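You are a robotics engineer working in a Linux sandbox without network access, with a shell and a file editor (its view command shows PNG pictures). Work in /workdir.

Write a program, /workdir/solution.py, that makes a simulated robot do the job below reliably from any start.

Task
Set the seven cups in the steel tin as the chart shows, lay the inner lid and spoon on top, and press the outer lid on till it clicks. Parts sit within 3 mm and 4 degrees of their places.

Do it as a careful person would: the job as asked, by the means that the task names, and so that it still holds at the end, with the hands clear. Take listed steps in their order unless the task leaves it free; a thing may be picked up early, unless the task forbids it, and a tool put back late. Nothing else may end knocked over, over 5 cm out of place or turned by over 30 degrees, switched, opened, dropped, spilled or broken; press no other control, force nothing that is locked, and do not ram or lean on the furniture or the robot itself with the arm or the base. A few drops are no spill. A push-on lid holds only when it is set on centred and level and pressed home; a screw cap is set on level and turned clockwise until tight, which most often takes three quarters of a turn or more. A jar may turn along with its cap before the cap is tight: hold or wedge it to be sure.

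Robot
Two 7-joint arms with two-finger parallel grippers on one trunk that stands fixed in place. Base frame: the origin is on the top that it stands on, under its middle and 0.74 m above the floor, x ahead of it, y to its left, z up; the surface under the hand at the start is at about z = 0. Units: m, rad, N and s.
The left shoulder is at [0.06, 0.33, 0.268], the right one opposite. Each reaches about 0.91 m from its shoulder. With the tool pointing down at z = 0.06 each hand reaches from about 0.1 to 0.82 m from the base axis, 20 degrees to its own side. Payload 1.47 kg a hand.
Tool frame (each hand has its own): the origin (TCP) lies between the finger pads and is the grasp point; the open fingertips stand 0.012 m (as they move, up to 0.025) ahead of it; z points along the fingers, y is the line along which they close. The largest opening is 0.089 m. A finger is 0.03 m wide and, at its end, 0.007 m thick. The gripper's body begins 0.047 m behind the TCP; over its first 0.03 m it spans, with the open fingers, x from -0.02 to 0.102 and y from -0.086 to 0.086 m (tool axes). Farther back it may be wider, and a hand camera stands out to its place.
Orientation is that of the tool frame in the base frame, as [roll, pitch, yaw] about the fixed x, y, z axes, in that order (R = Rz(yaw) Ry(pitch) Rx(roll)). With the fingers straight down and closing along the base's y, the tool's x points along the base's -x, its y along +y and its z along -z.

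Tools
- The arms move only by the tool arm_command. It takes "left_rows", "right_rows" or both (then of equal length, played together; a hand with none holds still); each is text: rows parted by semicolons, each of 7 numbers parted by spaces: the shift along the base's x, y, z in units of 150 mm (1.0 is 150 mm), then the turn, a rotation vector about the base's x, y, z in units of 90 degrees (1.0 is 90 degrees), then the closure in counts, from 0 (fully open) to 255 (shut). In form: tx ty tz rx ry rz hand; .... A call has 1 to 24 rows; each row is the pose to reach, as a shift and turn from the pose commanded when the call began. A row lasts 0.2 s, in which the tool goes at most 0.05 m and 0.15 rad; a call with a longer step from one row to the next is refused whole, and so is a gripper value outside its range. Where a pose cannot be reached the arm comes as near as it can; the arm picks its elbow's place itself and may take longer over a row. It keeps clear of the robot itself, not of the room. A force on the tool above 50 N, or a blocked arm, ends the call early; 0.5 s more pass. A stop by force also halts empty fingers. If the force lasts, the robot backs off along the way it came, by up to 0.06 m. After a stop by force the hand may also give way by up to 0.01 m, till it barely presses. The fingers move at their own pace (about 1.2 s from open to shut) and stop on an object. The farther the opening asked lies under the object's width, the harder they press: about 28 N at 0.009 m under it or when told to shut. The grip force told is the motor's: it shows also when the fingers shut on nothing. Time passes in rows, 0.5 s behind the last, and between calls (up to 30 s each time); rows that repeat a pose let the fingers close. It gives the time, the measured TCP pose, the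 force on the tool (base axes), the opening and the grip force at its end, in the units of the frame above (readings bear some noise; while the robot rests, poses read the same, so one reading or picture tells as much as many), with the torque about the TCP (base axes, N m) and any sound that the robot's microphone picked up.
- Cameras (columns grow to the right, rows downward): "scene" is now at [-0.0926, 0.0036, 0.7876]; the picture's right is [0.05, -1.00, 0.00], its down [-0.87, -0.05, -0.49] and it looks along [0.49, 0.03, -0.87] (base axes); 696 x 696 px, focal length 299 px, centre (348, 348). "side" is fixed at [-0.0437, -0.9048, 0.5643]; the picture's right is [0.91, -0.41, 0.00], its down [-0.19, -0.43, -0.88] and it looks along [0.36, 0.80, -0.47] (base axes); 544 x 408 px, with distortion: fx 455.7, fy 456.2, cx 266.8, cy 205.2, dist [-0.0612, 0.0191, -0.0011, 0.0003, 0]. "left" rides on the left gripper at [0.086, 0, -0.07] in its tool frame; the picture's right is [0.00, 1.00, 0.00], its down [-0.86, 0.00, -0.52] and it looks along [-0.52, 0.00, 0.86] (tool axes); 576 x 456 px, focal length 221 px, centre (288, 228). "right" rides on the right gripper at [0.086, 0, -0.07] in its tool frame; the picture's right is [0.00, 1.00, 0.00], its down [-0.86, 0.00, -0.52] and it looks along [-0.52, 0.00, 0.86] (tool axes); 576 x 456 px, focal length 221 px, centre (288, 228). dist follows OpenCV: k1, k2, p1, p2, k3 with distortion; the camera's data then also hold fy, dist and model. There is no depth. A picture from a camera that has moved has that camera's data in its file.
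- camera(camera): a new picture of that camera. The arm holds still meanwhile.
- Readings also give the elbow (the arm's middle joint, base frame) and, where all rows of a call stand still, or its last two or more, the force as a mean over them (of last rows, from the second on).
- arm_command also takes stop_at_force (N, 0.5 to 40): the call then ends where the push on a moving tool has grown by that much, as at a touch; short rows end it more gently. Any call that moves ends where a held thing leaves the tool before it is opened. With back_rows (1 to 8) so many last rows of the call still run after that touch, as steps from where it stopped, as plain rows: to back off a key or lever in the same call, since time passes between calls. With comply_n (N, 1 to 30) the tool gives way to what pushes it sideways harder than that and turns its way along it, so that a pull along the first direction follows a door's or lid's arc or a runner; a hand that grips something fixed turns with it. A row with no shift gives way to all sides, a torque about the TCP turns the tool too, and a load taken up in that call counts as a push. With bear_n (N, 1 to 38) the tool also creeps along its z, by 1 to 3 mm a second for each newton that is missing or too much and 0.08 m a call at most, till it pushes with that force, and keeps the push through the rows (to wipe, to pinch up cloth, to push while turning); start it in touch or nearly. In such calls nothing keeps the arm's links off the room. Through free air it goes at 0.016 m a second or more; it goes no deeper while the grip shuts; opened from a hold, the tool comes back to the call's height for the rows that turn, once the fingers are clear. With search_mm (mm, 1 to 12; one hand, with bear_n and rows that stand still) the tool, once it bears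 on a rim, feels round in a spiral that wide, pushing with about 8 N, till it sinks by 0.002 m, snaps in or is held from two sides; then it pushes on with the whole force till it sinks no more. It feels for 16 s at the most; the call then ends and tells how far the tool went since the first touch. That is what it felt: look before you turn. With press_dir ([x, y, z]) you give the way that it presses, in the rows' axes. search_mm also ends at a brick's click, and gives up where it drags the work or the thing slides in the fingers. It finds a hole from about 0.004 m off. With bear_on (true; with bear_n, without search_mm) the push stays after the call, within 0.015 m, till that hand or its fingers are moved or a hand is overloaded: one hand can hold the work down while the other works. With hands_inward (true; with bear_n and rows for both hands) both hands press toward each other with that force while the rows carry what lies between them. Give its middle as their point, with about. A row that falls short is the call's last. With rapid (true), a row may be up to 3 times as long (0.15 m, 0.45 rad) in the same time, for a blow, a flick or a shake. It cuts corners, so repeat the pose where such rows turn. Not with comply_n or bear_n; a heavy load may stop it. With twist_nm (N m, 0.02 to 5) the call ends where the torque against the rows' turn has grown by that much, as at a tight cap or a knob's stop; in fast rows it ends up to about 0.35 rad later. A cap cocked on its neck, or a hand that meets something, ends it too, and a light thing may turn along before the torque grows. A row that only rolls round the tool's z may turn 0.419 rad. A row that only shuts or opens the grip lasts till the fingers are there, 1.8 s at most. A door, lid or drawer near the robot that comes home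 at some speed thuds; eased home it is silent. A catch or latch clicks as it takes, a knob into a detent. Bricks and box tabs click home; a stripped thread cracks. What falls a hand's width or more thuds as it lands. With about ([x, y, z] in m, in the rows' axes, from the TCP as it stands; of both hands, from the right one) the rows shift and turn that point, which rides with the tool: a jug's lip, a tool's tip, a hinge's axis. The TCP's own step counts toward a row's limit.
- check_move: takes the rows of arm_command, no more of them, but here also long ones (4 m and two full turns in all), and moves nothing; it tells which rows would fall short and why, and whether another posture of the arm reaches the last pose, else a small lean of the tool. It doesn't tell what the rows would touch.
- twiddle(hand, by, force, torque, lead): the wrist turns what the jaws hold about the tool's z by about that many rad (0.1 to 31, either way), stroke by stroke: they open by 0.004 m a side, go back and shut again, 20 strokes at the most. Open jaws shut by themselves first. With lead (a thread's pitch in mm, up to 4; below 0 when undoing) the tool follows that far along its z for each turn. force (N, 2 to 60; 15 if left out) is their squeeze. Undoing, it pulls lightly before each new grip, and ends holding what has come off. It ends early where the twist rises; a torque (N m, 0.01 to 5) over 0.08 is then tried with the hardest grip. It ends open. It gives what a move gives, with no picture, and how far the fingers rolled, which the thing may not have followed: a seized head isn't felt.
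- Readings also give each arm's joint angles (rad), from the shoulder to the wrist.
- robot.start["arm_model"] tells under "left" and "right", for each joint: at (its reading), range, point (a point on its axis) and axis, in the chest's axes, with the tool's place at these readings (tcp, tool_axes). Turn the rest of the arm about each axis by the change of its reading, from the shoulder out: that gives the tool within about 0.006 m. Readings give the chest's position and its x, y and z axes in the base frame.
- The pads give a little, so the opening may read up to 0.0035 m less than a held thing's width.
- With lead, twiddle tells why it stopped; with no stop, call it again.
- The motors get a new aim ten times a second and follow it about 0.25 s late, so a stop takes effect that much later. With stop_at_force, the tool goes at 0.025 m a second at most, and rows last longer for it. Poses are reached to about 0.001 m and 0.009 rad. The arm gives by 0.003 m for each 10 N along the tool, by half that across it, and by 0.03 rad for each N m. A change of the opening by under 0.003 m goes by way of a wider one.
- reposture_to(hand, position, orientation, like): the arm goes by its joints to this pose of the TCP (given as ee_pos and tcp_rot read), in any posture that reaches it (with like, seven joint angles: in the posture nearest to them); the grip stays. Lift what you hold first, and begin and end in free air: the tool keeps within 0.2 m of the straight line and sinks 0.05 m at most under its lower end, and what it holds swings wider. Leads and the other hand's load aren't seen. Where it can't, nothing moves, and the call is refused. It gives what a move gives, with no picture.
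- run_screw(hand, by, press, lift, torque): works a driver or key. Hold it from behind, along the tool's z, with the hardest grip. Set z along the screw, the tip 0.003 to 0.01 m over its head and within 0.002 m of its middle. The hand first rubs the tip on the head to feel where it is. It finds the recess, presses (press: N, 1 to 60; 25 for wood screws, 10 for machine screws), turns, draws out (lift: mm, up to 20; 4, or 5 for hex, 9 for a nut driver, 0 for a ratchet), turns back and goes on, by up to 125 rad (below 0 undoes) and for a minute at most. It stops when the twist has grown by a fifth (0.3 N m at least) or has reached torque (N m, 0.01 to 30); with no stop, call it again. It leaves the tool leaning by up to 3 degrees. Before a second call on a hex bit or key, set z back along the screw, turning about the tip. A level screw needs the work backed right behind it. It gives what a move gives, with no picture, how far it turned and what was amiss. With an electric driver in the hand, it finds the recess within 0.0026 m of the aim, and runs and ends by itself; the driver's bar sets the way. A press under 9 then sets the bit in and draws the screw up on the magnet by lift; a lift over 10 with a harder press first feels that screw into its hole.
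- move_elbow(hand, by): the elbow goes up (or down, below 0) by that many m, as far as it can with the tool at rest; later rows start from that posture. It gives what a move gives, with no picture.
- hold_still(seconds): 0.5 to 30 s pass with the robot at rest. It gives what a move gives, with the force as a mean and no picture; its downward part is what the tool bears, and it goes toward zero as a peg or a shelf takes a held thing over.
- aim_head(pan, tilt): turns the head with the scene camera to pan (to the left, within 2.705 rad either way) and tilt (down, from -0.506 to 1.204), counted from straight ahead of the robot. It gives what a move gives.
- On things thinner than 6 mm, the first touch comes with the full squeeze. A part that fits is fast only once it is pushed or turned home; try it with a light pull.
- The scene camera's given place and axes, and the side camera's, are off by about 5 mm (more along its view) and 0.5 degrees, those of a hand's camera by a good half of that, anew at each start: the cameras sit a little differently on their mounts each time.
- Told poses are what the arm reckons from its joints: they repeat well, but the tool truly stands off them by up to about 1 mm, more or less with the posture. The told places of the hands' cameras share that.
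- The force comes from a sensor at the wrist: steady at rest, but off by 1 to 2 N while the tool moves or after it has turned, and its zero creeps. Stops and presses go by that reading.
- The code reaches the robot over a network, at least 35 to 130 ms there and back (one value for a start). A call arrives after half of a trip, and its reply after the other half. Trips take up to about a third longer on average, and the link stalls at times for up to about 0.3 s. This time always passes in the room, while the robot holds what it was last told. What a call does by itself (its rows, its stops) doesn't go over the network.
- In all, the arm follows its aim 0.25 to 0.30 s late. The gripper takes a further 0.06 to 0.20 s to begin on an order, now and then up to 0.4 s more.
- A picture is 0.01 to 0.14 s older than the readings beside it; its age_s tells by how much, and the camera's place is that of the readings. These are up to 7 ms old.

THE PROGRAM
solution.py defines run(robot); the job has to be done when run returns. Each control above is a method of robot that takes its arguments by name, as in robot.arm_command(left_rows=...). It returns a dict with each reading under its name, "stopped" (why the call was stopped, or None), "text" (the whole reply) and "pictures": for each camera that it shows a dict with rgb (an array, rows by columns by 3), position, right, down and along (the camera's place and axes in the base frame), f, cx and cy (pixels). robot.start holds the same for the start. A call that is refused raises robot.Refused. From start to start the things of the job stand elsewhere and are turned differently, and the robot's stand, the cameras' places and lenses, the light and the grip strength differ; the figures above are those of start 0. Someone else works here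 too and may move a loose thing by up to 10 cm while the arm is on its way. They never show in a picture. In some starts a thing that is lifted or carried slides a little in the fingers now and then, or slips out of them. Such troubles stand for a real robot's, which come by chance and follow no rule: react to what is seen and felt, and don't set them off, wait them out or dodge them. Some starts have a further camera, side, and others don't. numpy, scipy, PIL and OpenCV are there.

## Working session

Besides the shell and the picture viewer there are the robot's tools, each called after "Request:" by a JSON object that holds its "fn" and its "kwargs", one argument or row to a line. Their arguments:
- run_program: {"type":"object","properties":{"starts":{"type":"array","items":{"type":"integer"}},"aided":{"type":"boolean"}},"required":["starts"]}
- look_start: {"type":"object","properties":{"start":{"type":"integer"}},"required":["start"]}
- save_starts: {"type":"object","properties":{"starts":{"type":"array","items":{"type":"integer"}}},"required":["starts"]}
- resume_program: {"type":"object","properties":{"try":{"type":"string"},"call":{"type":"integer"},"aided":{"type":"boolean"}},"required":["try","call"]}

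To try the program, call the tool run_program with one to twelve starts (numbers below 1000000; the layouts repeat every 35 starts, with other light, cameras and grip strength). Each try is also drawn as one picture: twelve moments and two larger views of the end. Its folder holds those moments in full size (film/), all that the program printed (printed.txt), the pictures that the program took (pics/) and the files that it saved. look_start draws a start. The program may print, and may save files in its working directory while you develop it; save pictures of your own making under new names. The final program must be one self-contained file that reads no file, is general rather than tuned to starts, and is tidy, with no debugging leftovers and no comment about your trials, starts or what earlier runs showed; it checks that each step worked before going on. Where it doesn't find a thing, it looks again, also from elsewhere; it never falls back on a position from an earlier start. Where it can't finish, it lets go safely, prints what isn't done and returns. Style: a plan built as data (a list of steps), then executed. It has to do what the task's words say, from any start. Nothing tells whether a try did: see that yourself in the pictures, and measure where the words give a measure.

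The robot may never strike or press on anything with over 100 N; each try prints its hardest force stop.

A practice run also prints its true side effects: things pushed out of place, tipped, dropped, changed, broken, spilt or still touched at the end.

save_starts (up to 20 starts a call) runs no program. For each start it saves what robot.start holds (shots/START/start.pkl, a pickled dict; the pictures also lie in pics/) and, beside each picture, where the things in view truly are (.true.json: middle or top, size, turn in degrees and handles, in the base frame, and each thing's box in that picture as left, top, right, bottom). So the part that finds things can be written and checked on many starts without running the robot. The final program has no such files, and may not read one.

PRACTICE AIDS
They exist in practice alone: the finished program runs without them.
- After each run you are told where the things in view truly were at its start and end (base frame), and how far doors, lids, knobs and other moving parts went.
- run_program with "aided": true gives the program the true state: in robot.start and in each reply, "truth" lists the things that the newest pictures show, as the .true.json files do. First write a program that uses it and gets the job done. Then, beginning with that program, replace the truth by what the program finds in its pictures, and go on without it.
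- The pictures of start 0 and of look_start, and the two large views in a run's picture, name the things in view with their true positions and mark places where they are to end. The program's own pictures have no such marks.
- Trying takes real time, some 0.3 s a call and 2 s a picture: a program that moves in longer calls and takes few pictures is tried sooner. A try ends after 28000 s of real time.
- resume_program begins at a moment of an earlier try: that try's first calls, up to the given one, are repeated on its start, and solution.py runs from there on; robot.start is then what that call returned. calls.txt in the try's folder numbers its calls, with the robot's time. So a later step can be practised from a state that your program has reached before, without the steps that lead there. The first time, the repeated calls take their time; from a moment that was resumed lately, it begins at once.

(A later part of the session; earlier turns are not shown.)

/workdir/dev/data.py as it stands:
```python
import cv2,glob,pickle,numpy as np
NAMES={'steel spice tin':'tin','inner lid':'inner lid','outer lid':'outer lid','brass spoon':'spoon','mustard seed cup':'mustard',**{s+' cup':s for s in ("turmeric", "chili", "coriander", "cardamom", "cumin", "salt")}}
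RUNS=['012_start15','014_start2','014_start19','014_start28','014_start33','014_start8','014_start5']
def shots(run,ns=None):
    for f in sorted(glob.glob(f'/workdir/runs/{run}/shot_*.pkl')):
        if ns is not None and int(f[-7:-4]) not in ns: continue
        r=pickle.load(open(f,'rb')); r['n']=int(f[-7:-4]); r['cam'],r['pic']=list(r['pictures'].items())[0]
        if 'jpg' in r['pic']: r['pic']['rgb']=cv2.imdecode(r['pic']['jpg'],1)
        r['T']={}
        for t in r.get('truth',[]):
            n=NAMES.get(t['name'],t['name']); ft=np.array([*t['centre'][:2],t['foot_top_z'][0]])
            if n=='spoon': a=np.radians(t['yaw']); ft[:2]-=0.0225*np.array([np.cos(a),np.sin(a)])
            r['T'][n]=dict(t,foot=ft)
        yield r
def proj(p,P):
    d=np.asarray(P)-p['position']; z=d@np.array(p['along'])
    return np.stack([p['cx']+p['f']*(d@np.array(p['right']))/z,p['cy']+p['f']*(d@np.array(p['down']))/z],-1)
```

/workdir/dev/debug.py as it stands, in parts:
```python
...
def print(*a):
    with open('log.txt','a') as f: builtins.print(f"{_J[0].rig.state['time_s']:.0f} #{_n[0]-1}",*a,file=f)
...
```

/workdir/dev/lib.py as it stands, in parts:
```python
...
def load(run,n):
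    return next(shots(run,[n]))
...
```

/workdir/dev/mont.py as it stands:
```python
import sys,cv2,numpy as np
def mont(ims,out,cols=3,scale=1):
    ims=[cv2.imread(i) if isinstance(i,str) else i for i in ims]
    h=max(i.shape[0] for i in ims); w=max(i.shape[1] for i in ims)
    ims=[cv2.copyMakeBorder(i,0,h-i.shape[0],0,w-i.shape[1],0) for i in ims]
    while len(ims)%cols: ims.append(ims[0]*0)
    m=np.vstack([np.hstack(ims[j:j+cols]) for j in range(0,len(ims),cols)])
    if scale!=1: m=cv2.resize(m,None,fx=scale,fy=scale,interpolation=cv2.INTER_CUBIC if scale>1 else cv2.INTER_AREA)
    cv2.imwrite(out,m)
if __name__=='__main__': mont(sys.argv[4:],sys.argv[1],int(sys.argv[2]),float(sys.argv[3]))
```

```bash
cd /workdir/dev; cat src/3_vision.py
```

```text
# ---------------------------------------------------------------- seeing

GRID = 0.0025
TABLE = np.stack(np.meshgrid(np.arange(-0.3, 1.0, GRID), np.arange(-0.9, 0.9, GRID), indexing="ij"), -1)
RIM_WIDTH = 0.0015
MOUNT_SPREAD = np.repeat([0.003, 0.005], 3)
# Logarithms of a colour over the mat's: the mean, red less green, green less blue.
SPICE_TINTS = {"turmeric": (-0.04, 0.69, 1.1), "chili": (-0.36, 1.3, 0.32), "coriander": (0.23, 0.53, 0.44),
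               "mustard": (-0.77, 0.48, 0.03), "cardamom": (0.04, 0.21, 0.63), "cumin": (-0.22, 0.67, 0.34),
               "salt": (0.78, 0.37, 0.04)}
CHART_TINTS = {"turmeric": (0.13, 0.70, 1.1), "chili": (-0.18, 1.3, 0.18), "coriander": (0.49, 0.53, 0.42),
               "mustard": (-0.51, 0.53, 0.04), "cardamom": (0.23, 0.22, 0.68), "cumin": (-0.05, 0.70, 0.39),
               "salt": (0.82, 0.39, 0.03)}


def disc(middle, inner, outer):
    """Points on a level ring."""
    return middle + lifted(np.linspace(inner, outer, 8)[:, None, None] * unit(np.arange(24) * np.pi / 12), 0)


class View:
    """A picture and its camera. The mount shifts and turns the camera in its own axes."""

    def __init__(self, picture, mount, robot_balls):
        self.picture = picture
        self.centre = np.array([picture["cx"], picture["cy"]]) - 0.5
        self.set_mount(mount)
        self.rgb = picture["rgb"].astype(np.float32)
        self.open = self.not_behind(*robot_balls)
        red, green, blue = np.moveaxis(cv2.GaussianBlur(self.rgb, (0, 0), 0.7), -1, 0)
        redness = 2 * red / (green + blue + 1)
        cool = (green > 28) & (blue > 0.75 * green) & (self.open > 0)
        usual = np.median(np.append(redness[cool & (redness < 0.8)], 0.65))
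        self.mat = (cool & (redness < 1.28 * usual)).astype(np.float32)
        self.mat_colour = np.array(cv2.mean(self.rgb, self.mat.astype(np.uint8))[:3])

    def set_mount(self, mount):
        axes = np.array([self.picture[name] for name in ("right", "down", "along")]).T
        self.position = self.picture["position"] + axes @ mount[:3]
        self.axes = axes @ Rotation.from_rotvec(mount[3:]).as_matrix()

    def rays(self, pixels):
        return lifted((pixels - self.centre) / self.picture["f"], 1) @ self.axes.T

    def points(self, pixels, z):
        """Where the rays through these pixels come to the height z."""
        rays = self.rays(pixels)
        return self.position + rays * (z - self.position[2]) / rays[..., 2:]

    def pixels(self, points):
        local = (points - self.position) @ self.axes
        return self.centre + self.picture["f"] * local[..., :2] / np.maximum(local[..., 2:], 1e-3)

    def pixel_size(self, point):
        return np.linalg.norm(point - self.position) / self.picture["f"]

    def doubt(self, point):
        """How far off a thing may be that is found there."""
        return 0.02 * np.linalg.norm(point - self.position)

    def not_behind(self, middles, radii):
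        """1 at the pixels that look past these balls, and not too flatly at the table."""
        height, width = self.rgb.shape[:2]
        rays = self.rays(np.stack(np.meshgrid(np.arange(1.5, width, 4), np.arange(1.5, height, 4)), -1))
        rays /= np.linalg.norm(rays, axis=-1, keepdims=True)
        middles = middles - self.position
        tangents = (middles**2).sum(1) - radii**2
        hidden = (rays @ middles[tangents > 0.001].T > np.sqrt(tangents[tangents > 0.001])).any(-1)
        free = (~hidden & (rays[..., 2] < -0.42)).astype(np.float32)
        return cv2.resize(free, (width, height), interpolation=cv2.INTER_NEAREST)

    def sample(self, image, points, outside=cv2.BORDER_CONSTANT):
        """The image at a table (rows by columns) of points."""
        pixels = np.clip(self.pixels(points), -9, 9999).astype(np.float32)
        return cv2.remap(image, pixels, None, cv2.INTER_LINEAR, borderMode=outside)

    def from_above(self, z):
        """Where on the table's grid the view is open, and where it shows mat, for things at the height z."""
        return np.moveaxis(self.sample(np.dstack([self.open, self.mat]), lifted(TABLE, z)), -1, 0)

    def tints(self, points):
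        red, green, blue = np.moveaxis(np.log((self.sample(self.rgb, points) + 10) / (self.mat_colour + 10)), -1, 0)
        return np.stack([(red + green + blue) / 3, np.minimum(red - green, 1.3), np.minimum(green - blue, 1.1)], -1)

    def shows_mat_at(self, middle, radius):
        return self.sample(self.mat, disc(middle, 0.002, radius)).mean() > 0.5


# -- finding the parts anywhere in a view

@dataclass
class Sighting:
    part: str
    foot: np.ndarray
    score: float
    yaw: float = 0.0


def band_mean(image, inner, outer):
    n = int(outer / GRID) + 1
    radii = np.hypot(*np.mgrid[-n:n + 1, -n:n + 1]) * GRID
    band = ((radii >= inner) & (radii < outer)).astype(np.float32)
    return cv2.filter2D(image, -1, band / band.sum(), borderType=cv2.BORDER_CONSTANT)


def find_discs(view, shape):
    """(score, middle) of the round things of this shape that have mat around them."""
    seen, mat = view.from_above(shape.rim)
    score, r = 1, shape.edge
    for inner, outer, wanted in ((0, r - 0.008, seen - mat), (r - 0.008, r - 0.002, seen - mat),
                                 (r + 0.003, r + 0.008, mat)):
        share = band_mean(seen, inner, outer)
        score = score * band_mean(wanted, inner, outer) / np.maximum(share, 0.65)
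    score = cv2.GaussianBlur(score, (0, 0), 0.7)
    peaks = (score > 0.6) & (score == maximum_filter(score, int(2 * r / GRID)))
    return [(value, lifted(xy, shape.rim)) for value, xy in zip(score[peaks], TABLE[peaks])]


def spice_misfit(tints, usual):
    """How far each tint is from each spice's usual one."""
    return np.linalg.norm((tints[..., None, :] - [usual[spice] for spice in SPICES]) * (0.5, 1, 1), axis=-1)


def cup_spice(view, middle):
    """The spice whose colour shows there, or None."""
    misfits = spice_misfit(np.median(view.tints(disc(middle, 0.003, 0.015)), axis=(0, 1)), SPICE_TINTS)
    return SPICES[misfits.argmin()] if misfits.min() < 0.33 else None


def has_black_knob(view, middle):
    """Whether the disc that shows there is plain steel with the outer lid's knob on it."""
    lid = SHAPES["outer lid"]
    middle = view.points(view.pixels(middle), lid.rim)
    knob = view.tints(disc(lifted(middle[:2], lid.top), 0.002, 0.024))
    around = view.tints(disc(middle, 0.04, 0.075))
    return np.percentile(around[..., 2], 85) < 0.3 and np.percentile(knob[..., 0], 15) < np.median(around[..., 0]) - 0.42


def find_spoon(view, z):
    """Sightings of yellow things of the spoon's size that lie at the height z."""
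    red, green, blue = np.moveaxis(view.sample(view.rgb * view.open[..., None], lifted(TABLE, z + 0.009)), -1, 0)
    brass = (red > 1.6 * blue + 5) & (green > 1.25 * blue) & (red > green)
    brass = cv2.morphologyEx(brass.astype(np.uint8), cv2.MORPH_CLOSE, np.ones((3, 3)))
    _, labels, stats, _ = cv2.connectedComponentsWithStats(brass)
    for label in np.flatnonzero(np.abs(stats[:, cv2.CC_STAT_AREA] * GRID**2 - 0.0011) < 0.0006):
        xy = TABLE[labels == label]
        axis = np.linalg.svd(xy - xy.mean(0), full_matrices=False)[2][0]
        axis *= np.sign((((xy - xy.mean(0)) @ axis)**3).sum())
        along = (xy - xy.mean(0)) @ axis
        bowl = lifted(xy.mean(0) + axis * (along.min() + 0.012), z + 0.009)
        on_mat = view.sample(view.mat, disc(bowl, 0.02, 0.028)).mean() > 0.4
        yellow = np.median(view.tints(disc(bowl, 0.002, 0.009))[..., 2]) > 0.7
        if 0.057 < np.ptp(along) < 0.088 and yellow and (on_mat or z > 0):
            yield Sighting("spoon", lifted(bowl[:2], z), 1, np.arctan2(axis[1], axis[0]))


def find_parts(view):
    """Sightings of all the parts that stand on the mat, the surest first."""
    sightings = list(find_spoon(view, 0))
    sightings += [Sighting(cup_spice(view, middle), middle * (1, 1, 0), score) for score, middle in find_discs(view, CUP)]
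    for part in ("tin", "inner lid", "outer lid"):
        sightings += [Sighting(part, middle * (1, 1, 0), score) for score, middle in find_discs(view, SHAPES[part])
                      if view.sample(view.open, disc(middle, 0, 0.015)).all()
                      and has_black_knob(view, middle) == (part == "outer lid")]
    return sorted((sighting for sighting in sightings if sighting.part), key=lambda sighting: -sighting.score)


def find_in_tin(view, part, tin, z):
    """Sightings of a part that has come to lie in the tin with its foot at the height z."""
    if part == "spoon":
        return [spoon for spoon in find_spoon(view, z) if np.linalg.norm((spoon.foot - tin)[:2]) < 0.09]
    if part not in SPICES:
        return [Sighting(part, lifted(tin[:2], z), 1)]
    feet = lifted(TABLE[np.linalg.norm(TABLE - tin[:2], axis=-1) < 0.064], z)
    marks = disc(np.array([0, 0, CUP.rim]), 0.008, 0.024).reshape(-1, 3)
    misfits = spice_misfit(view.tints(feet[:, None] + marks), SPICE_TINTS)[..., SPICES.index(part)]
    return [Sighting(part, feet[np.minimum(misfits, 0.4).mean(1).argmin()], 1)]


# -- the back of the table

def bare_mat(views):
    """The places on the table at which any of the views looks steeply at the mat."""
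    bare = np.zeros(TABLE.shape[:2], bool)
    for view in views:
        steep = np.linalg.norm(TABLE - view.position[:2], axis=-1) < 1.5 * view.position[2]
        bare |= steep & (view.from_above(0)[1] > 0.5)
    bare = cv2.morphologyEx(bare.astype(np.uint8), cv2.MORPH_OPEN, np.ones((3, 3)))
    _, labels, stats, _ = cv2.connectedComponentsWithStats(bare)
    return TABLE[(bare > 0) & (stats[labels, cv2.CC_STAT_AREA] * GRID**2 > 0.01)]


def stand_on(a, b, views, bare):
    """The upright carton or the leaning board whose front edge shows from a to b."""
    back, half = np.arctan2(a[0] - b[0], b[1] - a[1]), np.linalg.norm(b - a) / 2
    face = lifted(np.linspace(a, b, 15)[None] + 0.012 * unit(back), 0.025)
    tints = np.vstack([view.tints(face)[view.sample(view.open, face) > 0.99] for view in views])
    if ((tints[:, 1] > 0.45) & (tints[:, 2] > 0.27)).sum() > 0.4 * len(tints):
        return Stand((a + b) / 2, back, 2 * half + 0.02, 0.275)
    # Mat shows behind a board's ends, so the edge may go on till there is mat right behind it.
    axes = unit(np.array([back, back + np.pi / 2]))
    behind, beside = axes @ (bare - (a + b) / 2).T
    beside = beside[np.abs(behind - 0.025) < 0.005]
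    left, right = (max(side[side > 0].min(initial=half + 0.06), half) + 0.02 for side in (beside, -beside))
    return Stand((a + b) / 2 + (left - right) / 2 * axes[1], back, left + right, 0.275, BOARD_LEAN)


def find_stands(views):
    """The direction to the table's back, and what stands where the mat is seen to end there."""
    bare = bare_mat(views)
    _, (length, width), angle = cv2.minAreaRect(np.float32(bare * 1000))
    up = wrap(2 * np.radians(angle) + np.pi * (length > width)) / 2
    axes = unit(np.array([up, up + np.pi / 2]))
    backs, lefts = axes @ bare.T
    wall, columns = np.percentile(backs, 99.8), np.arange(-1.4, 1.4, 0.005)
    ends = np.full(len(columns), -np.inf)
    np.maximum.at(ends, np.searchsorted(columns, lefts), backs)
    ends = median_filter(np.where(ends > wall - 0.28, ends, wall - 0.2), 27) - 0.01
    corners = cv2.approxPolyDP(np.float32(np.c_[ends, columns] * 1000), 6, False)[:, 0] / 1000 @ axes
    edges = [(a, b) for a, b in zip(corners, corners[1:]) if (b - a) @ axes[1] > 0.8 * np.linalg.norm(b - a)]
    return up, [Stand(wall * axes[0], up, 5, 5), *(stand_on(a, b, views, bare) for a, b in edges)]


def chart_readings(view, stand):
    """(misfit, spices) for each place along a leaning stand at which the chart might be."""
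    left, slope = lifted(unit(stand.back + np.pi / 2), 0), lifted(np.sin(stand.lean) * unit(stand.back), np.cos(stand.lean))
    discs = np.vstack([(0, 0), 0.083 * unit(np.arange(6) * np.pi / 3)]) + (0.138, 0)
    marks = (discs[:, None] + 0.021 * unit(np.arange(16) * np.pi / 8)) @ np.array([slope, left])
    for along in np.arange(-stand.length / 2, stand.length / 2, 0.01):
        points = lifted(stand.foot, 0) + along * left + marks
        shown = view.sample(view.open, points).min(1) > 0.5
        if shown.sum() >= 6:
            misfits = np.ones((7, 7)) * 0.3
            misfits[shown] = np.median(spice_misfit(view.tints(points)[shown], CHART_TINTS), axis=1)
            rows, spices = linear_sum_assignment(misfits)
            yield np.sqrt((misfits[rows, spices]**2).mean()), [SPICES[k] for k in spices]


def read_chart(views, stands):
    """The spices on the chart: the middle one, then the ring anticlockwise from the top; or None."""
    readings = [reading for view, stand in product(views, stands) if stand.lean
                for reading in chart_readings(view, stand)]
    misfit, spices = min(readings, default=(1, None))
    return spices if misfit < 0.2 else None


# -- measuring a part whose place is roughly known

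@dataclass
class Rim:
    middle: np.ndarray
    radius: float
    share: float            # of the circle in view that shows as an edge
    pixels: np.ndarray


def rim_edges(view, middle, radii, angles, part):
    """How strongly each radius at each angle looks like the outer edge of a steel rim."""
    fan = unit(angles[:, None] + np.linspace(-0.025, 0.025, 5)).reshape(-1, 2)
    strip = view.sample(view.rgb, middle + lifted(radii[:, None, None] * fan, 0), cv2.BORDER_REPLICATE)
    strip = strip.reshape(len(radii), len(angles), -1, 3).mean(2)
    step = radii[1] - radii[0]
    per_pixel = view.pixel_size(middle) / step
    slope = gaussian_filter1d(strip, 0.6 * per_pixel, axis=0, order=1, mode="nearest") * per_pixel
    edges = np.clip(-slope[..., 0], 0, None)        # the red falls from the rim outward
    if part in SPICES and part != "salt":           # the blue rises from the spice to the rim
        edges += np.clip(np.roll(slope[..., 2], round(RIM_WIDTH / step), axis=0), 0, None)
    if part == "outer lid":                         # its lip shows on the camera's side
        x, y, _ = view.position - middle
        edges[:, np.cos(angles - np.arctan2(y, x)) > 0.77] = 0
    return edges


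def find_rim(view, part, guess, radius, reach, stretch):
    """The level circle within reach of the guess whose radius is off by stretch at most."""
    angles, step = np.linspace(0, 2 * np.pi, 96, endpoint=False), 0.00025
    rays, span = unit(angles), 1.5 * reach + stretch + 0.003
    radii = np.arange(max(radius - span, 0.004), radius + span, step)
    edges = rim_edges(view, guess, radii, angles, part)
    votes = maximum_filter1d(edges / (edges + 10), 3, axis=0)
    if part not in SPICES or part == "salt" and guess[2] < CUP.rim + 0.002:  # the outermost edge has the mat beside it
        beside = (radii + 3 * view.pixel_size(guess))[:, None, None] * rays
        votes *= 0.4 + view.sample(view.mat, guess + lifted(beside, 0))
    shifts = np.array(list(product(np.arange(-reach, reach + 1e-6, 0.00075), repeat=2)))
    sizes = radius + np.arange(-stretch, stretch + 1e-6, 0.0005)
    along = shifts @ rays.T
    ends = along + np.sqrt(np.clip(sizes[:, None, None]**2 - (shifts**2).sum(1)[:, None] + along**2, 0, None))
    rows = np.clip(((ends - radii[0]) / step).round().astype(int), 0, len(radii) - 1)
    size, shift = np.unravel_index(votes[rows, np.arange(len(rays))].sum(-1).argmax(), rows.shape[:2])
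    circle = np.r_[guess[:2] + shifts[shift], sizes[size]]

    def errors(circle):
        return np.r_[np.linalg.norm(points - circle[:2], axis=1) - circle[2], 0.3 * (circle[2] - radius)] * 1000

    for window in (0.0016, 0.001):
        radii = circle[2] + np.arange(-40, 41) * 0.0001
        near = np.abs(radii - circle[2]) < window
        edges = rim_edges(view, lifted(circle[:2], guess[2]), radii, angles, part)[near]
        peaks = edges.argmax(0)
        good = (edges.max(0) > 4) & (peaks > 0) & (peaks < len(edges) - 1)
        points = circle[:2] + (radii[near][peaks, None] * rays)[good]
        circle = least_squares(errors, circle, loss="cauchy", f_scale=0.3, x_scale=0.001).x
    points = points[np.abs(errors(circle)[:-1]) < 0.6]
    middle = lifted(circle[:2], guess[2])
    in_view = view.sample(view.open, middle + lifted(circle[2] * rays[None], 0)).sum()
    return Rim(middle, circle[2], len(points) / max(in_view, len(rays) / 2), view.pixels(lifted(points, guess[2])))


def find_knob(view, guess):
    """(foot, share of the outline that shows) of the inner lid, by the flat top of its knob."""
    grey = cv2.GaussianBlur(view.rgb.mean(2), (0, 0), 0.6)
    slopes = np.hypot(*np.gradient(grey))
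    feet = guess + lifted(np.array(list(product(np.arange(-0.015, 0.015, 0.0005), repeat=2))), 0)
    rays, top = unit(np.arange(32) * np.pi / 16), SHAPES["inner lid"].top
    flat, *outline = (view.sample(slopes, feet[:, None] + lifted(radius * rays, top)) for radius in (0.007, 0.0098, 0.0106))
    votes = np.tanh((np.maximum(*outline) - flat) / 4)
    best = votes.sum(1).argmax()
    return feet[best], (votes[best] > 0.3).mean()


def spoon_outline(towards):
    """Points (along, across, z) on the spoon's outline and their outward normals, seen from that direction."""
    angles = np.array([a for a in np.arange(0.5, 5.9, 0.15) if np.cos(a - towards) < 0.2])
    outline = [(*0.0135 * unit(a), 0.013, *unit(a)) for a in angles]
    outline += [(x, side * (0.0028 + 0.05 * x), 0.0157 - 0.233 * x, 0, side)
                for x, side in product(np.arange(0.022, 0.058, 0.003), (-1, 1))]
    outline += [(SPOON_LENGTH, y, 0.002, 1, 0) for y in np.linspace(-0.004, 0.004, 8)]
    return np.array(outline)[:, :3], lifted(np.array(outline)[:, 3:], 0)


def fit_spoon(view, foot, yaw, height_known):
    """(foot, yaw, share of the outline that shows) of the spoon near this guess."""
    yellow = view.rgb @ np.float32([0.5, 0.5, -1])
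    sight = (view.position - foot) / (view.position - foot)[2]
    points, normals = spoon_outline(np.arctan2(sight[1], sight[0]) - yaw)
    steps = np.arange(-3, 4)
    tries = np.array(list(product(steps, steps, steps, [0] if height_known else steps[1:-1])))
    for size in (0.003, 0.0015, 0.0008, 0.0004, 0.0002):
        feet = foot + size * (lifted(tries[:, :2], 0) + 1.2 * tries[:, 3:] * sight)
        yaws = yaw + size * tries[:, 2] / 0.04
        turns = Rotation.from_euler("z", yaws[:, None]).as_matrix().swapaxes(1, 2)
        inside, outside = (view.sample(yellow, feet[:, None] + (points + side * max(size, 0.0009) * normals) @ turns)
                           for side in (-1, 1))
        votes = np.tanh((inside - outside) / 60)
        best = votes.sum(1).argmax()
        foot, yaw = feet[best], yaws[best]
    return foot, yaw, (votes[best] > 0.2).mean()


def fit_mount(views, rims):
    """The camera's mount that puts the tin's rim, seen from all round, on one circle; its middle; the misfit."""
    def errors(x):
        misses = [x[:6] / MOUNT_SPREAD]
        for view, rim in zip(views, rims):
            view.set_mount(x[:6])
            points = view.points(rim.pixels, rim.middle[2])[:, :2]
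            misses.append((np.linalg.norm(points - x[6:], axis=1) - SHAPES["tin"].edge) / 0.0008)
        return np.concatenate(misses)

    start = np.r_[np.zeros(6), np.mean([rim.middle[:2] for rim in rims], 0)]
    x = least_squares(errors, start, loss="soft_l1", x_scale=0.001).x
    return x[:6], x[6:], np.abs(errors(x)).mean()
```

```bash
cd /workdir/dev; cat debug.py; echo ------; cat brief.py; echo ------; cat show.py; echo -----; cat lib.py; ls /workdir; ls /workdir/runs 2>/dev/null | tail -30
```

```text
# ======== development only ========
import pickle, time, inspect, builtins, traceback
np.set_printoptions(precision=1, suppress=True, linewidth=170)
NAMES={'steel spice tin':'tin','inner lid':'inner lid','outer lid':'outer lid','brass spoon':'spoon','mustard seed cup':'mustard',**{s+' cup':s for s in SPICES}}
_n=[0]; _J=[None]; _last={}
def print(*a):
    with open('log.txt','a') as f: builtins.print(f"{_J[0].rig.state['time_s']:.0f} #{_n[0]-1}",*a,file=f)
def _foot(t):
    f=np.array([*t['centre'][:2],t['foot_top_z'][0]])
    if t['name']=='brass spoon': f[:2]-=0.0225*unit(np.radians(t['yaw']))
    return f
_init=Job.__init__
def _i(self,robot): _init(self,robot); _J[0]=self
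Job.__init__=_i
_view=Rig.view
def _v(self,reply,camera):
    v=_view(self,reply,camera); J=_J[0]
    r=dict(pictures={camera:dict(reply['pictures'][camera])},truth=reply.get('truth',[]),state={k:x for k,x in self.state.items() if k not in('pictures','text','truth')},
           load=J.load and (J.load.part,J.load.hold),where=inspect.stack()[2].function,packed=list(J.packed),up=J.up,mount=self.mounts[camera],feet=dict(J.table.feet))
    r['pictures'][camera]['jpg']=cv2.imencode('.jpg',r['pictures'][camera].pop('rgb'),[1,97,cv2.IMWRITE_JPEG_SAMPLING_FACTOR,cv2.IMWRITE_JPEG_SAMPLING_FACTOR_444])[1]
    pickle.dump(r,open(f"shot_{_n[0]:03d}.pkl",'wb')); _n[0]+=1
    v.T={NAMES[t['name']]:t for t in r['truth'] if t['name'] in NAMES}
    for p,t in v.T.items():
        f=_foot(t)
        if not(J.load and J.load.part==p) and p in _last and (np.linalg.norm(f-_last[p])>.004 or t['tilt']>2): print('MOVED',p,_last[p]*1000,f*1000,t['tilt'])
        _last[p]=f
    if J.load: _last.pop(J.load.part,None)
    return v
Rig.view=_v
_fr=find_rim; _rim=[None]
def find_rim(*a): _rim[0]=_fr(*a); return _rim[0]
_fs=fit_spoon
def fit_spoon(*a,**k): r=_fs(*a,**k); _rim[0]=Rim(None,0,r[2],None); return r
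_fk=find_knob
def find_knob(*a): r=_fk(*a); _rim[0]=Rim(None,0,r[1],None); return r
_fm=fit_mount
def fit_mount(views,rims): r=_fm(views,rims); print('mount',r[0]*1000,round(r[2],2),[round(float(x.share),2) for x in rims]); return r
_measure=Scout.measure
def _m(self,view,part):
    try: _measure(self,view,part)
    finally: print('  measure',part,'share',_rim[0] and round(float(_rim[0].share),2),'err',(self.table.feet[part]-_foot(view.T[part]))*1000 if part in view.T and part in self.table.feet else None)
Scout.measure=_m
_held=Job.held
def _h(self,view,height=None):
    g=self.load.grasp.copy(); r=None; p=self.load.part
    try: r=_held(self,view,height); return r
    finally:
        d=(self.load.grasp-g)*1000
        print('  held',p,'share',round(float(_rim[0].share),2),'change',d,'SLID' if height is None and np.linalg.norm(d)>2 else '','err',((r[0]-_foot(view.T[p]))*1000,view.T[p]['tilt']) if p in view.T and r else None)
Job.held=_h
_choose=Job.choose
def _c(self,step):
    m=_choose(self,step); print('move',step.part,m.hand,'cost',round(m.cost,1),'lean',m.picks[0][1][4],'RELAY' if m.then else ''); return m
Job.choose=_c
_feel=Rig.feel
def _f(self,hand,goal):
    t=_feel(self,hand,goal)
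    if t: print('  touch at',round((self.pose(hand)[2]-goal[2])*1000-8,1),str(self.state['stopped'])[:50])
    return t
Rig.feel=_f
_ip=Job.in_place
def _p(self,step):
    ok=_ip(self,step); f=self.table.feet[step.part]
    if f[2]>0: print('result',step.part,'OK' if ok else 'OFF',(f-self.place_of(step))[:2]*1000,'true',((_last[step.part]-_last['tin']-self.place_of(step)+self.table.feet['tin'])[:2]*1000) if step.part in _last and 'tin' in _last else None)
    return ok
Job.in_place=_p
_cf=Rig.can_follow
def _can(self,hand,path,then=None):
    ok=_cf(self,hand,path,then)
    if not ok: print('      no',hand,to_polar(hand,path[-1])*100)
    return ok
Rig.can_follow=_can
_sv=Scout.survey
def _s(self):
    try: _sv(self)
    finally: print('survey',self.chart,round(np.degrees(self.up),1),{p:round(float(np.linalg.norm(f-_last[p]))*1000) for p,f in self.table.feet.items() if p in _last},set(SHAPES)-set(self.table.feet))
Scout.survey=_s
_run=run
def run(robot):
    t=time.time()
    try: _run(robot)
    except Exception: print(traceback.format_exc()[-1500:]); builtins.print('EXC')
    print('real',round(time.time()-t))
------
import sys,re,glob,numpy as np
for d in sys.argv[1:]:
  for run in sorted(glob.glob(f'/workdir/runs/{d}*')):
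    print('==',run.split('/')[-1]); res=[]; mins={}; prev=''
    try: L=open(run+'/log.txt').read().split('\n')
    except FileNotFoundError: continue
    for l in L:
        w=l.split()
        if len(w)<3: continue
        k=w[2]
        if k in('measure','held'):
            m=re.search(r'(measure|held) (.*?) share (\S+)',l); key=m[1][0]+':'+('cup' if m[2] not in('tin','spoon','inner lid','outer lid','salt') else m[2][:5])
            e=re.search(r'err \(?(?:array\()?\[(.*?)\]',l); e=np.array(e[1].replace(',',' ').split(),float) if e else None
            if 'SLID' in l or (e is not None and np.linalg.norm(e[:2])>2.6): print(l[:150])
            elif m[3]!='None' and not (e is None and float(m[3])<.4): mins[key]=min(mins.get(key,9),float(m[3]))
        elif k=='result':
            m=re.search(r'result (.*?) (OK|OFF) \[(.*?)\] true (?:\[(.*?)\])?',l); t=np.linalg.norm(np.array((m[4] or m[3]).split(),float))
            res.append(f"{m[1][:4]}{t:.1f}"); 
            if m[2]=='OFF': print(l)
        elif k=='move': res.append(('>' if 'RELAY' in l else '')+(w[-5] if 'RELAY' not in l else w[-6])[0].upper())
        elif k=='touch': res.append('t'+w[4])
        elif k=='mount':
            if float(re.search(r'\] (\S+) ',l)[1])>.33: print(l)
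        elif k=='survey': print(w[0],w[1],'survey',re.sub(r"[{}']",'',l[l.index('] ')+2 if '] ' in l else 0:])[:170])
        elif k=='MOVED' and res and any(r.startswith('>') for r in res[-2:]): pass
        elif k=="no":
            if prev!=w[1]: print(l[:60])
            prev=w[1]
        else: print(l[:170])
    print('  ',' '.join(res)); print('  ',mins)
------
from lib import *
import sys
run=sys.argv[1]; ns=list(map(int,sys.argv[2:])); ims=[]
for r in shots(run,ns):
    im=r['pic']['rgb'][...,::-1].copy(); im=cv2.resize(im,(576,456)) if r['cam']=='scene' and len(ns)>1 else im
    cv2.putText(im,f"{r['n']} {r['cam']} {r['where']}",(5,18),0,.6,(0,255,255),2); ims.append(im)
mont(ims,'../view/a.png',min(len(ims),3 if len(ims)>4 else 2))
-----
import glob
exec(''.join(open(f).read() for f in sorted(glob.glob('/workdir/dev/src/*.py'))))
from data import *
from mont import mont
np.set_printoptions(precision=2, suppress=True, linewidth=190)
def load(run,n):
    return next(shots(run,[n]))
MM=pickle.load(open('/workdir/dev/mounts.pkl','rb'))
def view_of(run,r): return View(r['pic'],r['mount'] if 'mount' in r else MM.get((run,r['cam']),np.zeros(6)),balls(r['state']))
def crop(v,px,c,half,scale,label=''):
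    x,y=np.clip(np.round(c).astype(int),half,np.array(v.rgb.shape[1::-1])-half)-half
    im=cv2.resize(v.picture['rgb'][y:y+2*half,x:x+2*half,::-1],None,fx=scale,fy=scale,interpolation=cv2.INTER_CUBIC)
    for p in px: cv2.circle(im,tuple(np.round((p-[x,y]+.5)*scale-.5).astype(int).tolist()),1,(255,0,255),-1)
    cv2.putText(im,label,(5,16),0,.55,(0,255,255),2); return im

def balls(state):
    g=Rig.__new__(Rig); g.state=state; return g.balls()
def overlay(v):
    im=v.picture['rgb'][...,::-1].astype('f4'); im[v.open<.5]=im[v.open<.5]*.6+(0,0,90); im[v.mat>.5]=im[v.mat>.5]*.7+(0,70,0); return im.clip(0,255).astype('u1')
dev
pics
runs
shots
solution.py
start0
view
012_start2
012_start28
012_start33
012_start8
013_start8
014_start19
014_start2
014_start28
014_start33
014_start5
014_start8
015_start5
016_start31
017_start43
017_start47
017_start54
017_start66
020_start140
020_start141
020_start142
020_start143
020_start144
020_start145
020_start146
020_start54
021_start146
022_start146
023_start140
024_start140
025_start140
```

```bash
cd /workdir; cat runs/025_start140/log.txt | tail -30; cat dev/x_lid.py; ls runs/020_start142 | head -20; sed -n '/move inner lid/,$p' runs/020_start142/log.txt | head -50
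```

```text
def _t(robot):
    T={t['name']:t for t in robot.camera(camera='right')['truth']}
    a,b=T['outer lid'],T['steel spice tin']; return np.round((np.array(a['centre'])-b['centre'])*1000),a['tilt'],np.round(np.array(b['centre'])*1000)
def run(robot):
    rig=Rig(robot); np.set_printoptions(precision=1,suppress=True); h='right'
    rig.opening[h]=0; p=rig.pose(h); print(p*1000,_t(robot))
    for d in OFFS:
        q=p+[d[0]/1000,d[1]/1000,0,0,0]; rig.move(h,q)
        t=rig.feel(h,q-[0,0,.022,0,0]); print(d,t,(rig.pose(h)-p)[:3]*1000,rig.state[h+'_wrist_force'],rig.state[h+'_wrist_torque'],rig.state.get('heard'),_t(robot))
        if d is OFFS[-1]: break
        rig.move(h,q,.004)
    for o in PRESS:
        rig.stay(h,**o); print(o,(rig.pose(h)-p)[:3]*1000,rig.state[h+'_wrist_force'],rig.state[h+'_wrist_torque'],rig.state.get('heard'),rig.state['stopped'],rig.state['text'][:0],_t(robot))
        if rig.state.get('heard'): break
calls.txt
film
film.png
log.txt
pics
printed.txt
shot_000.pkl
shot_001.pkl
shot_002.pkl
shot_003.pkl
shot_004.pkl
shot_005.pkl
shot_006.pkl
shot_007.pkl
shot_008.pkl
shot_009.pkl
shot_010.pkl
shot_011.pkl
shot_012.pkl
shot_013.pkl
427 #64 move inner lid left cost 1.6 lean 0.0 
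435 #65   measure tin share 1.09 err [ 1.  -0.2  0. ]
441 #66   measure inner lid share 0.99 err [ 0.1 -0.2  0. ]
446 #67   measure inner lid share 1.0 err [-0.2  0.1  0. ]
451 #68   held inner lid share 0.99 change [-0.8  0.1  0. ]  err (array([-1.1,  0.1,  0. ]), 0)
460 #69   held inner lid share 0.91 change [0.4 0.  0. ]  err (array([ 0.2,  0.1, -0.2]), 0)
465 #70   held inner lid share 0.97 change [-0.5  0.2  0. ]  err (array([-0.8,  0.9,  1.4]), 1)
468 #70   touch at 12.3 stopped in row 6 (left hand): the force on the too
471 #71   held inner lid share 0.34 change [0. 0. 0.]  err None
471 #71 inner lid: the inner lid sits askew in the fingers
482 #71   touch at 6.5 stopped in row 19 (left hand): the force on the to
491 #74 move inner lid left cost 1.3 lean 0.0 
498 #75   measure tin share 1.0 err [ 0.9 -0.1  0. ]
504 #76   measure inner lid share 0.99 err [0.  0.6 0. ]
508 #77   measure inner lid share 1.01 err [-0.8  0.4  0. ]
513 #78   held inner lid share 1.0 change [-0.   0.5 -0. ]  err (array([-0.8,  0.1,  0. ]), 0)
522 #79   held inner lid share 0.81 change [ 0.1 -0.9 -0.6]  err (array([0.4, 0.4, 1.5]), 0)
526 #80   held inner lid share 0.85 change [-0.2  0.9  0.2]  err (array([-0.2,  0.1,  1.8]), 1)
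529 #80   touch at 0.5 stopped in row 11 (left hand): the force on the to
534 #81   measure tin share 1.0 err [ 1.2 -0.4  0. ]
534 #81   measure inner lid share 1.0 err [ 1.4 -0.1  0. ]
534 #81 result inner lid OK [2.2 0.3] true [2. 0.]
534 #81 move spoon left cost 4.5 lean 0.0 RELAY
539 #82   measure spoon share 1.0 err [-0.1  0.2  0. ]
543 #83   measure spoon share 1.0 err [0.3 0.4 0. ]
548 #84   held spoon share 1.0 change [-0.9 -0.2  0. ]  err (array([0.9, 0.8, 0. ]), 0)
560 #84   touch at 7.2 stopped in row 19 (left hand): the force on the to
565 #85 move spoon left cost 1.9 lean 0.0 
569 #86   measure spoon share 1.0 err [0.6 0.7 0. ]
574 #87   measure spoon share 1.0 err [-0.3  0.3  0. ]
579 #88   held spoon share 0.97 change [-0.1 -0.2  0. ]  err (array([0.6, 0.2, 0. ]), 0)
585 #89   held spoon share 1.0 change [-1.1 -0.1 -0.2]  err (array([0.6, 0.4, 0.2]), 0)
585 #89   measure tin share 0.7 err [1.5 0.4 0. ]
590 #90   held spoon share 1.0 change [-0.2  0.1 -0. ]  err (array([-0.1,  1.3, -0.2]), 0)
590 #90   measure tin share 0.77 err [1.7 0.8 0. ]
592 #90   touch at 0.3 stopped in row 3 (left hand): the force on the too
597 #91   measure tin share 0.99 err [ 1.4 -0.2  0. ]
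597 #91   measure spoon share 1.0 err [ 0.8 -0.3  0. ]
597 #91 result spoon OK [ 0.4 -0.4] true [ 0.9 -0.2]
597 #91 move outer lid left cost 1.1 lean 0.0 
600 #92   measure tin share 0.99 err [ 0.9 -0.2  0. ]
603 #93   measure outer lid share 0.78 err [0.8 0.2 0. ]
607 #94   measure outer lid share 0.76 err [0.3 0.3 0. ]
613 #95   held outer lid share 0.76 change [-0.2 -0.4  0. ]  err (array([-0.4, -0. ,  0. ]), 0)
620 #96   held outer lid share 0.65 change [ 1.9 -0.  -0.3]  err (array([ 0.7, -1.2,  1.2]), 0)
623 #97   held outer lid share 0.66 change [-1.1  0.2  0.1]  err (array([0.4, 0.2, 0.7]), 0)
626 #97   touch at 1.6 stopped in row 6 (left hand): the force on the too
634 #98   measure outer lid share 0.64 err [-0.  1. -0.]
634 #98 result outer lid OK [0.1 0.2] true [0. 0.]
647 #98 real 641cat: runs/025_start140/log.txt: No such file or directory
```

```bash
cd /workdir; sed -n '/move salt/,$p' runs/020_start143/log.txt | head -40; echo; head -50 runs/020_start145/log.txt
```

```text
340 #57 move salt right cost 2.6 lean 0.0 
346 #58   measure salt share 0.86 err [ 0.1 -0.1  0. ]
350 #59   measure salt share 0.83 err [-0.2  0.1  0. ]
356 #60   held salt share 1.17 change [ 0.1 -0.7 -0. ]  err (array([-0. , -0.5,  0. ]), 0)
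364 #61   held salt share 1.2 change [ 0.6  0.2 -0. ]  err (array([ 0.4,  0.2, -0.3]), 0)
364 #61   measure tin share 0.98 err [0.4 0.9 0. ]
368 #61   touch at 2.9 stopped in row 8 (right hand): the force on the to
368 #61 salt: the salt did not go down into its place
376 #61   touch at 6.8 stopped in row 19 (right hand): the force on the t
385 #64 move salt right cost 2.8 lean 0.0 
388 #65   measure salt share 0.98 err [0.1 0.3 0. ]
392 #66   measure salt share 0.91 err [ 0.3 -0.6  0. ]
397 #67   held salt share 1.05 change [-0.4 -0.6 -0. ]  err (array([ 0.9, -1.1,  0. ]), 0)
404 #68   held salt share 1.25 change [0.4 0.  0. ]  err (array([-0.3, -0.5,  0.5]), 0)
404 #68   measure tin share 1.01 err [0.2 0.8 0. ]
408 #69   held salt share 1.13 change [-0.2 -0.4 -0. ]  err (array([ 0.3,  0.1, -0.5]), 0)
408 #69   measure tin share 1.44 err [-0.  1.  0.]
412 #69   touch at 9.3 stopped in row 14 (right hand): the force on the t
417 #70   measure tin share 1.0 err [0.4 1.  0. ]
417 #70   measure salt share 0.61 err [ 0.7  0.8 -0. ]
417 #70 result salt OK [0.3 0.4] true [-0.   0.6]
417 #70 move cardamom right cost 2.5 lean 0.0 
421 #71   measure cardamom share 0.98 err [0.6 0.8 0. ]
425 #72   measure cardamom share 1.0 err [0.8 0.7 0. ]
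431 #73   held cardamom share 1.27 change [-0.2 -1.1 -0. ]  err (array([-0.2,  0.9,  0. ]), 0)
438 #74   held cardamom share 1.25 change [-0.2  0.3  0. ]  err (array([0.9, 0.7, 0. ]), 0)
438 #74   measure tin share 0.72 err [0.  0.6 0. ]
442 #75   held cardamom share 1.25 change [-0.3  0.3 -0. ]  err (array([0.4, 0.5, 0.3]), 1)
442 #75   measure tin share 0.76 err [-0.1  0.6  0. ]
446 #75   touch at 9.3 stopped in row 13 (right hand): the force on the t
451 #76   measure tin share 0.99 err [0.  0.6 0. ]
451 #76   measure cardamom share 0.78 err [ 0.8  0.5 -0. ]
451 #76 result cardamom OK [-0.8 -0.4] true [-1.5 -0.3]
451 #76 move coriander right cost 4.5 lean 0.45 RELAY
456 #77   measure coriander share 0.97 err [-0.1  1.6  0. ]
460 #78   measure coriander share 1.26 err [0.1 1.6 0. ]
475 #78   touch at 7.5 stopped in row 19 (right hand): the force on the t
480 #79 MOVED coriander [ 153. -229.    0.] [ 224. -150.    0.] 0
480 #79 move coriander right cost 2.5 lean 0.0 
484 #80   measure coriander share 0.99 err [0.5 0.6 0. ]

57 #10 mount [ 1.6 -0.9 -1.4  3.6  1.2  0.1] 0.23 [0.97, 0.96, 0.99, 1.02]
57 #10 mount [ 1.5 -0.8 -1.4  3.8  1.2  0.2] 0.23 [0.96, 0.95, 0.99, 1.02]
89 #14 mount [-1.6  1.7 -1.7  1.7  1.2  0.9] 0.29 [1.03, 0.98, 1.0, 0.86]
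89 #14 mount [-1.6  1.8 -1.7  1.8  1.3  1. ] 0.28 [1.03, 0.96, 1.0, 0.86]
93 #15 survey ['turmeric', 'chili', 'salt', 'cumin', 'cardamom', 'mustard', 'coriander'] 0.2 {'spoon': 4, 'cumin': 21, 'tin': 2, 'salt': 3, 'coriander': 5, 'cardamom': 5, 'outer lid': 2, 'mustard': 6, 'chili': 25, 'turmeric': 26, 'inner lid': 2} set()
93 #15 move turmeric right cost 0.6 lean 0.0 
102 #16   measure turmeric share 0.95 err [0.8 0.6 0. ]
106 #17   measure turmeric share 0.95 err [1.3 0.5 0. ]
113 #18   held turmeric share 1.35 change [ 0.1 -0.6 -0. ]  err (array([0.6, 1. , 0. ]), 0)
120 #19   held turmeric share 1.34 change [-1.   0.4  1.5]  err (array([-0.6,  0.5, -0.8]), 0)
120 #19   measure tin share 0.85 err [-0.1  2.   0. ]
125 #20   held turmeric share 1.36 change [-0.3  0.1  0. ]  err (array([-1.3, -0.2, -1.8]), 0)
125 #20   measure tin share 0.95 err [-0.2  1.6  0. ]
130 #20   touch at -1.1 stopped in row 17 (right hand): the force on the t
135 #21   measure tin share 0.96 err [-0.4  1.4  0. ]
135 #21   measure turmeric share 0.78 err [-1.4  1.7 -0. ]
135 #21 result turmeric OK [1.1 1.3] true [2. 1.]
135 #21 move chili right cost 3.4 lean 0.0 
140 #22   measure chili share 0.96 err [0.5 1.2 0. ]
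144 #23   measure chili share 0.96 err [0.5 1.  0. ]
150 #24   held chili share 1.4 change [ 0.7 -0.4  0. ]  err (array([1.2, 0.7, 0. ]), 0)
157 #25   held chili share 1.43 change [ 0.2 -0.2 -0. ]  err (array([0.2, 1. , 0.6]), 0)
157 #25   measure tin share 1.14 err [0.3 1.6 0. ]
162 #26   held chili share 1.41 change [-0.4  0.2 -0. ]  err (array([0.2, 1.1, 0.3]), 0)
162 #26   measure tin share 1.1 err [0.2 1.5 0. ]
166 #26   touch at 0.5 stopped in row 16 (right hand): the force on the t
171 #27   measure tin share 1.06 err [0.1 1.3 0. ]
171 #27   measure chili share 0.7 err [-0.  1. -0.]
171 #27 result chili OK [-0.6 -0.5] true [-0.5 -0.2]
171 #27 move cumin right cost 3.4 lean 0.0 
175 #28   measure cumin share 1.0 err [0.8 1.  0. ]
180 #29   measure cumin share 0.98 err [1.  1.1 0. ]
186 #30   held cumin share 1.46 change [-0.2 -0.4  0. ]  err (array([0.8, 1.4, 0. ]), 0)
193 #31   held cumin share 1.36 change [-0.5  0.7  0.8]  err (array([-0.9,  0.5, -0.5]), 0)
193 #31   measure tin share 1.04 err [-0.4  2.1  0. ]
198 #32   held cumin share 1.36 change [ 0.6 -0.2 -0. ]  err (array([-0.7,  0.8, -0.8]), 0)
198 #32   measure tin share 1.26 err [-0.7  2.   0. ]
203 #32   touch at -0.6 stopped in row 16 (right hand): the force on the t
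208 #33   measure tin share 0.95 err [-0.3  1.7  0. ]
208 #33   measure cumin share 0.68 err [-1.8  1.5 -0. ]
208 #33 result cumin OK [-0.6  0.3] true [0.9 0.6]
208 #33 move mustard right cost 5.0 lean 0.3 RELAY
213 #34   measure mustard share 0.99 err [0.3 1.6 0. ]
217 #35 MOVED mustard [ 218. -311.    0.] [ 218. -211.    0.] 0
217 #35   measure mustard share 0.0 err None
217 #35 mustard: the mustard does not show where it should
229 #37 move mustard left cost 4.5 lean 0.0 
240 #38   measure mustard share 0.97 err [ 1.7 -0.3  0. ]
244 #39   measure mustard share 0.96 err [ 1.1 -0.5  0. ]
251 #40   held mustard share 1.29 change [ 0.3 -0.4  0. ]  err (array([0.4, 0.3, 0. ]), 0)
```

```bash
cd /workdir/dev; ./py show.py 020_start142 68 69 70 71; grep -n "" ../runs/020_start142/calls.txt | sed -n '330,365p' | cut -c1-200; cat ../runs/025_start140/printed.txt | tail -20
```

```text
330:330 426.6 s reposture_to
331:331 426.7 s check_move
332:332 426.8 s check_move
333:333 426.9 s check_move
334:334 432.3 s arm_command
335:335 434.3 s arm_command
336:336 435.4 s hold_still
337:337 435.5 s camera
338:338 435.6 s check_move
339:339 440.2 s arm_command
340:340 441.3 s hold_still
341:341 441.4 s camera
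342:342 443.4 s arm_command
343:343 444.4 s arm_command
344:344 445.5 s hold_still
345:345 445.6 s camera
346:346 448.3 s arm_command
347:347 449.7 s arm_command
348:348 450.8 s hold_still
349:349 450.9 s camera
350:350 452.1 s arm_command
351:351 453.9 s arm_command
352:352 454.0 s check_move
353:353 459.4 s arm_command
354:354 460.5 s hold_still
355:355 460.6 s camera
356:356 462.3 s arm_command
357:357 463.5 s arm_command
358:358 464.6 s hold_still
359:359 464.7 s camera
360:360 465.6 s arm_command
361:361 467.5 s arm_command
362:362 468.5 s arm_command
363:363 469.5 s arm_command
364:364 470.6 s hold_still
365:365 470.6 s camera
[ 205.9  -63.   104.2 1051.    12. ] (array([ 0.,  1., 50.]), 1, array([206., -64.,  32.]))
(-2.5, 0) True [-2.5 -0.1 -2.8] [-0.1, 0.2, -1.8] [-0.04, -0.02, 0.0] None (array([-2.,  1., 48.]), 1, array([206., -64.,  32.]))
{'rows': 8, 'bear_n': 30, 'search_mm': 4} [  0.   -0.6 -13. ] [-1.2, 0.0, 1.1] [-0.08, -0.14, 0.03] snap stopped in row 8 (right hand): it sank and bears again, or is held from two sides; the commanded pose is now the measured one  (array([ 0.,  0., 39.]), 0, array([206., -64.,  32.]))
```

View /workdir/view/a.png

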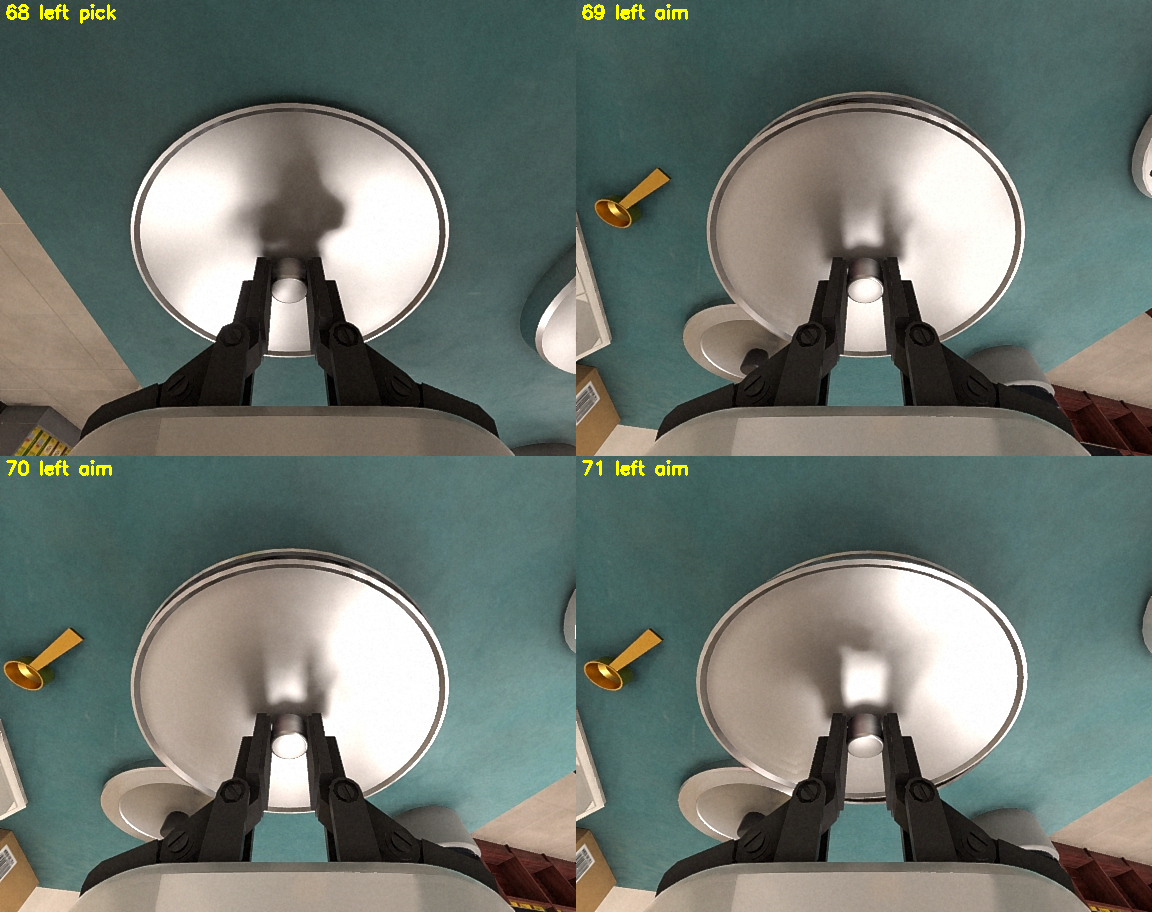

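```bash
cd /workdir/dev; ./py show.py 020_start143 60 61 68 69; cat > t.py <<'E'
from lib import *
for r in shots('020_start143',[60,61,68,69]):
    s=r['state']; print(r['n'],s['time_s'],s['right_ee_pos'],s['right_tcp_rot'],s['right_wrist_force'],s['right_gripper_width'])
    for t in r['truth']:
        if t['name'] in('salt cup','steel spice tin'): print('   ',t['name'],t['centre'],t['size'],t['tilt'])
E
./py t.py; python3 - <<'E'
import json
for t in json.load(open('/workdir/shots/0/pics/000_scene.true.json')): print(t if isinstance(t,str) else {k:t[k] for k in t if k in('name','size','centre')})
E
```

```text
60 355.7 [0.3963, -0.3422, 0.0494] [3.141, 0.008, -0.005] [0.0, 0.0, 0.4] 0.0563
    steel spice tin [0.294, 0.126, 0.032] [0.185, 0.185, 0.063] 0
    salt cup [0.396, -0.341, 0.018] [0.057, 0.057, 0.036] 0
61 364.5 [0.3246, 0.1776, 0.1241] [-3.142, 0.005, 1.04] [0.3, -0.2, -1.4] 0.0563
    steel spice tin [0.294, 0.126, 0.032] [0.185, 0.185, 0.063] 0
    salt cup [0.324, 0.178, 0.093] [0.057, 0.057, 0.036] 0
68 403.5 [0.3244, 0.1787, 0.1249] [3.14, -0.002, 1.041] [0.4, 0.1, -1.0] 0.056
    steel spice tin [0.294, 0.126, 0.032] [0.185, 0.185, 0.063] 0
    salt cup [0.324, 0.179, 0.093] [0.057, 0.057, 0.036] 0
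69 408.1 [0.3255, 0.1782, 0.0969] [3.14, -0.002, 1.041] [0.1, 0.1, -1.0] 0.056
    steel spice tin [0.294, 0.126, 0.032] [0.185, 0.185, 0.063] 0
    salt cup [0.324, 0.178, 0.066] [0.057, 0.057, 0.036] 0
time_s
things
```

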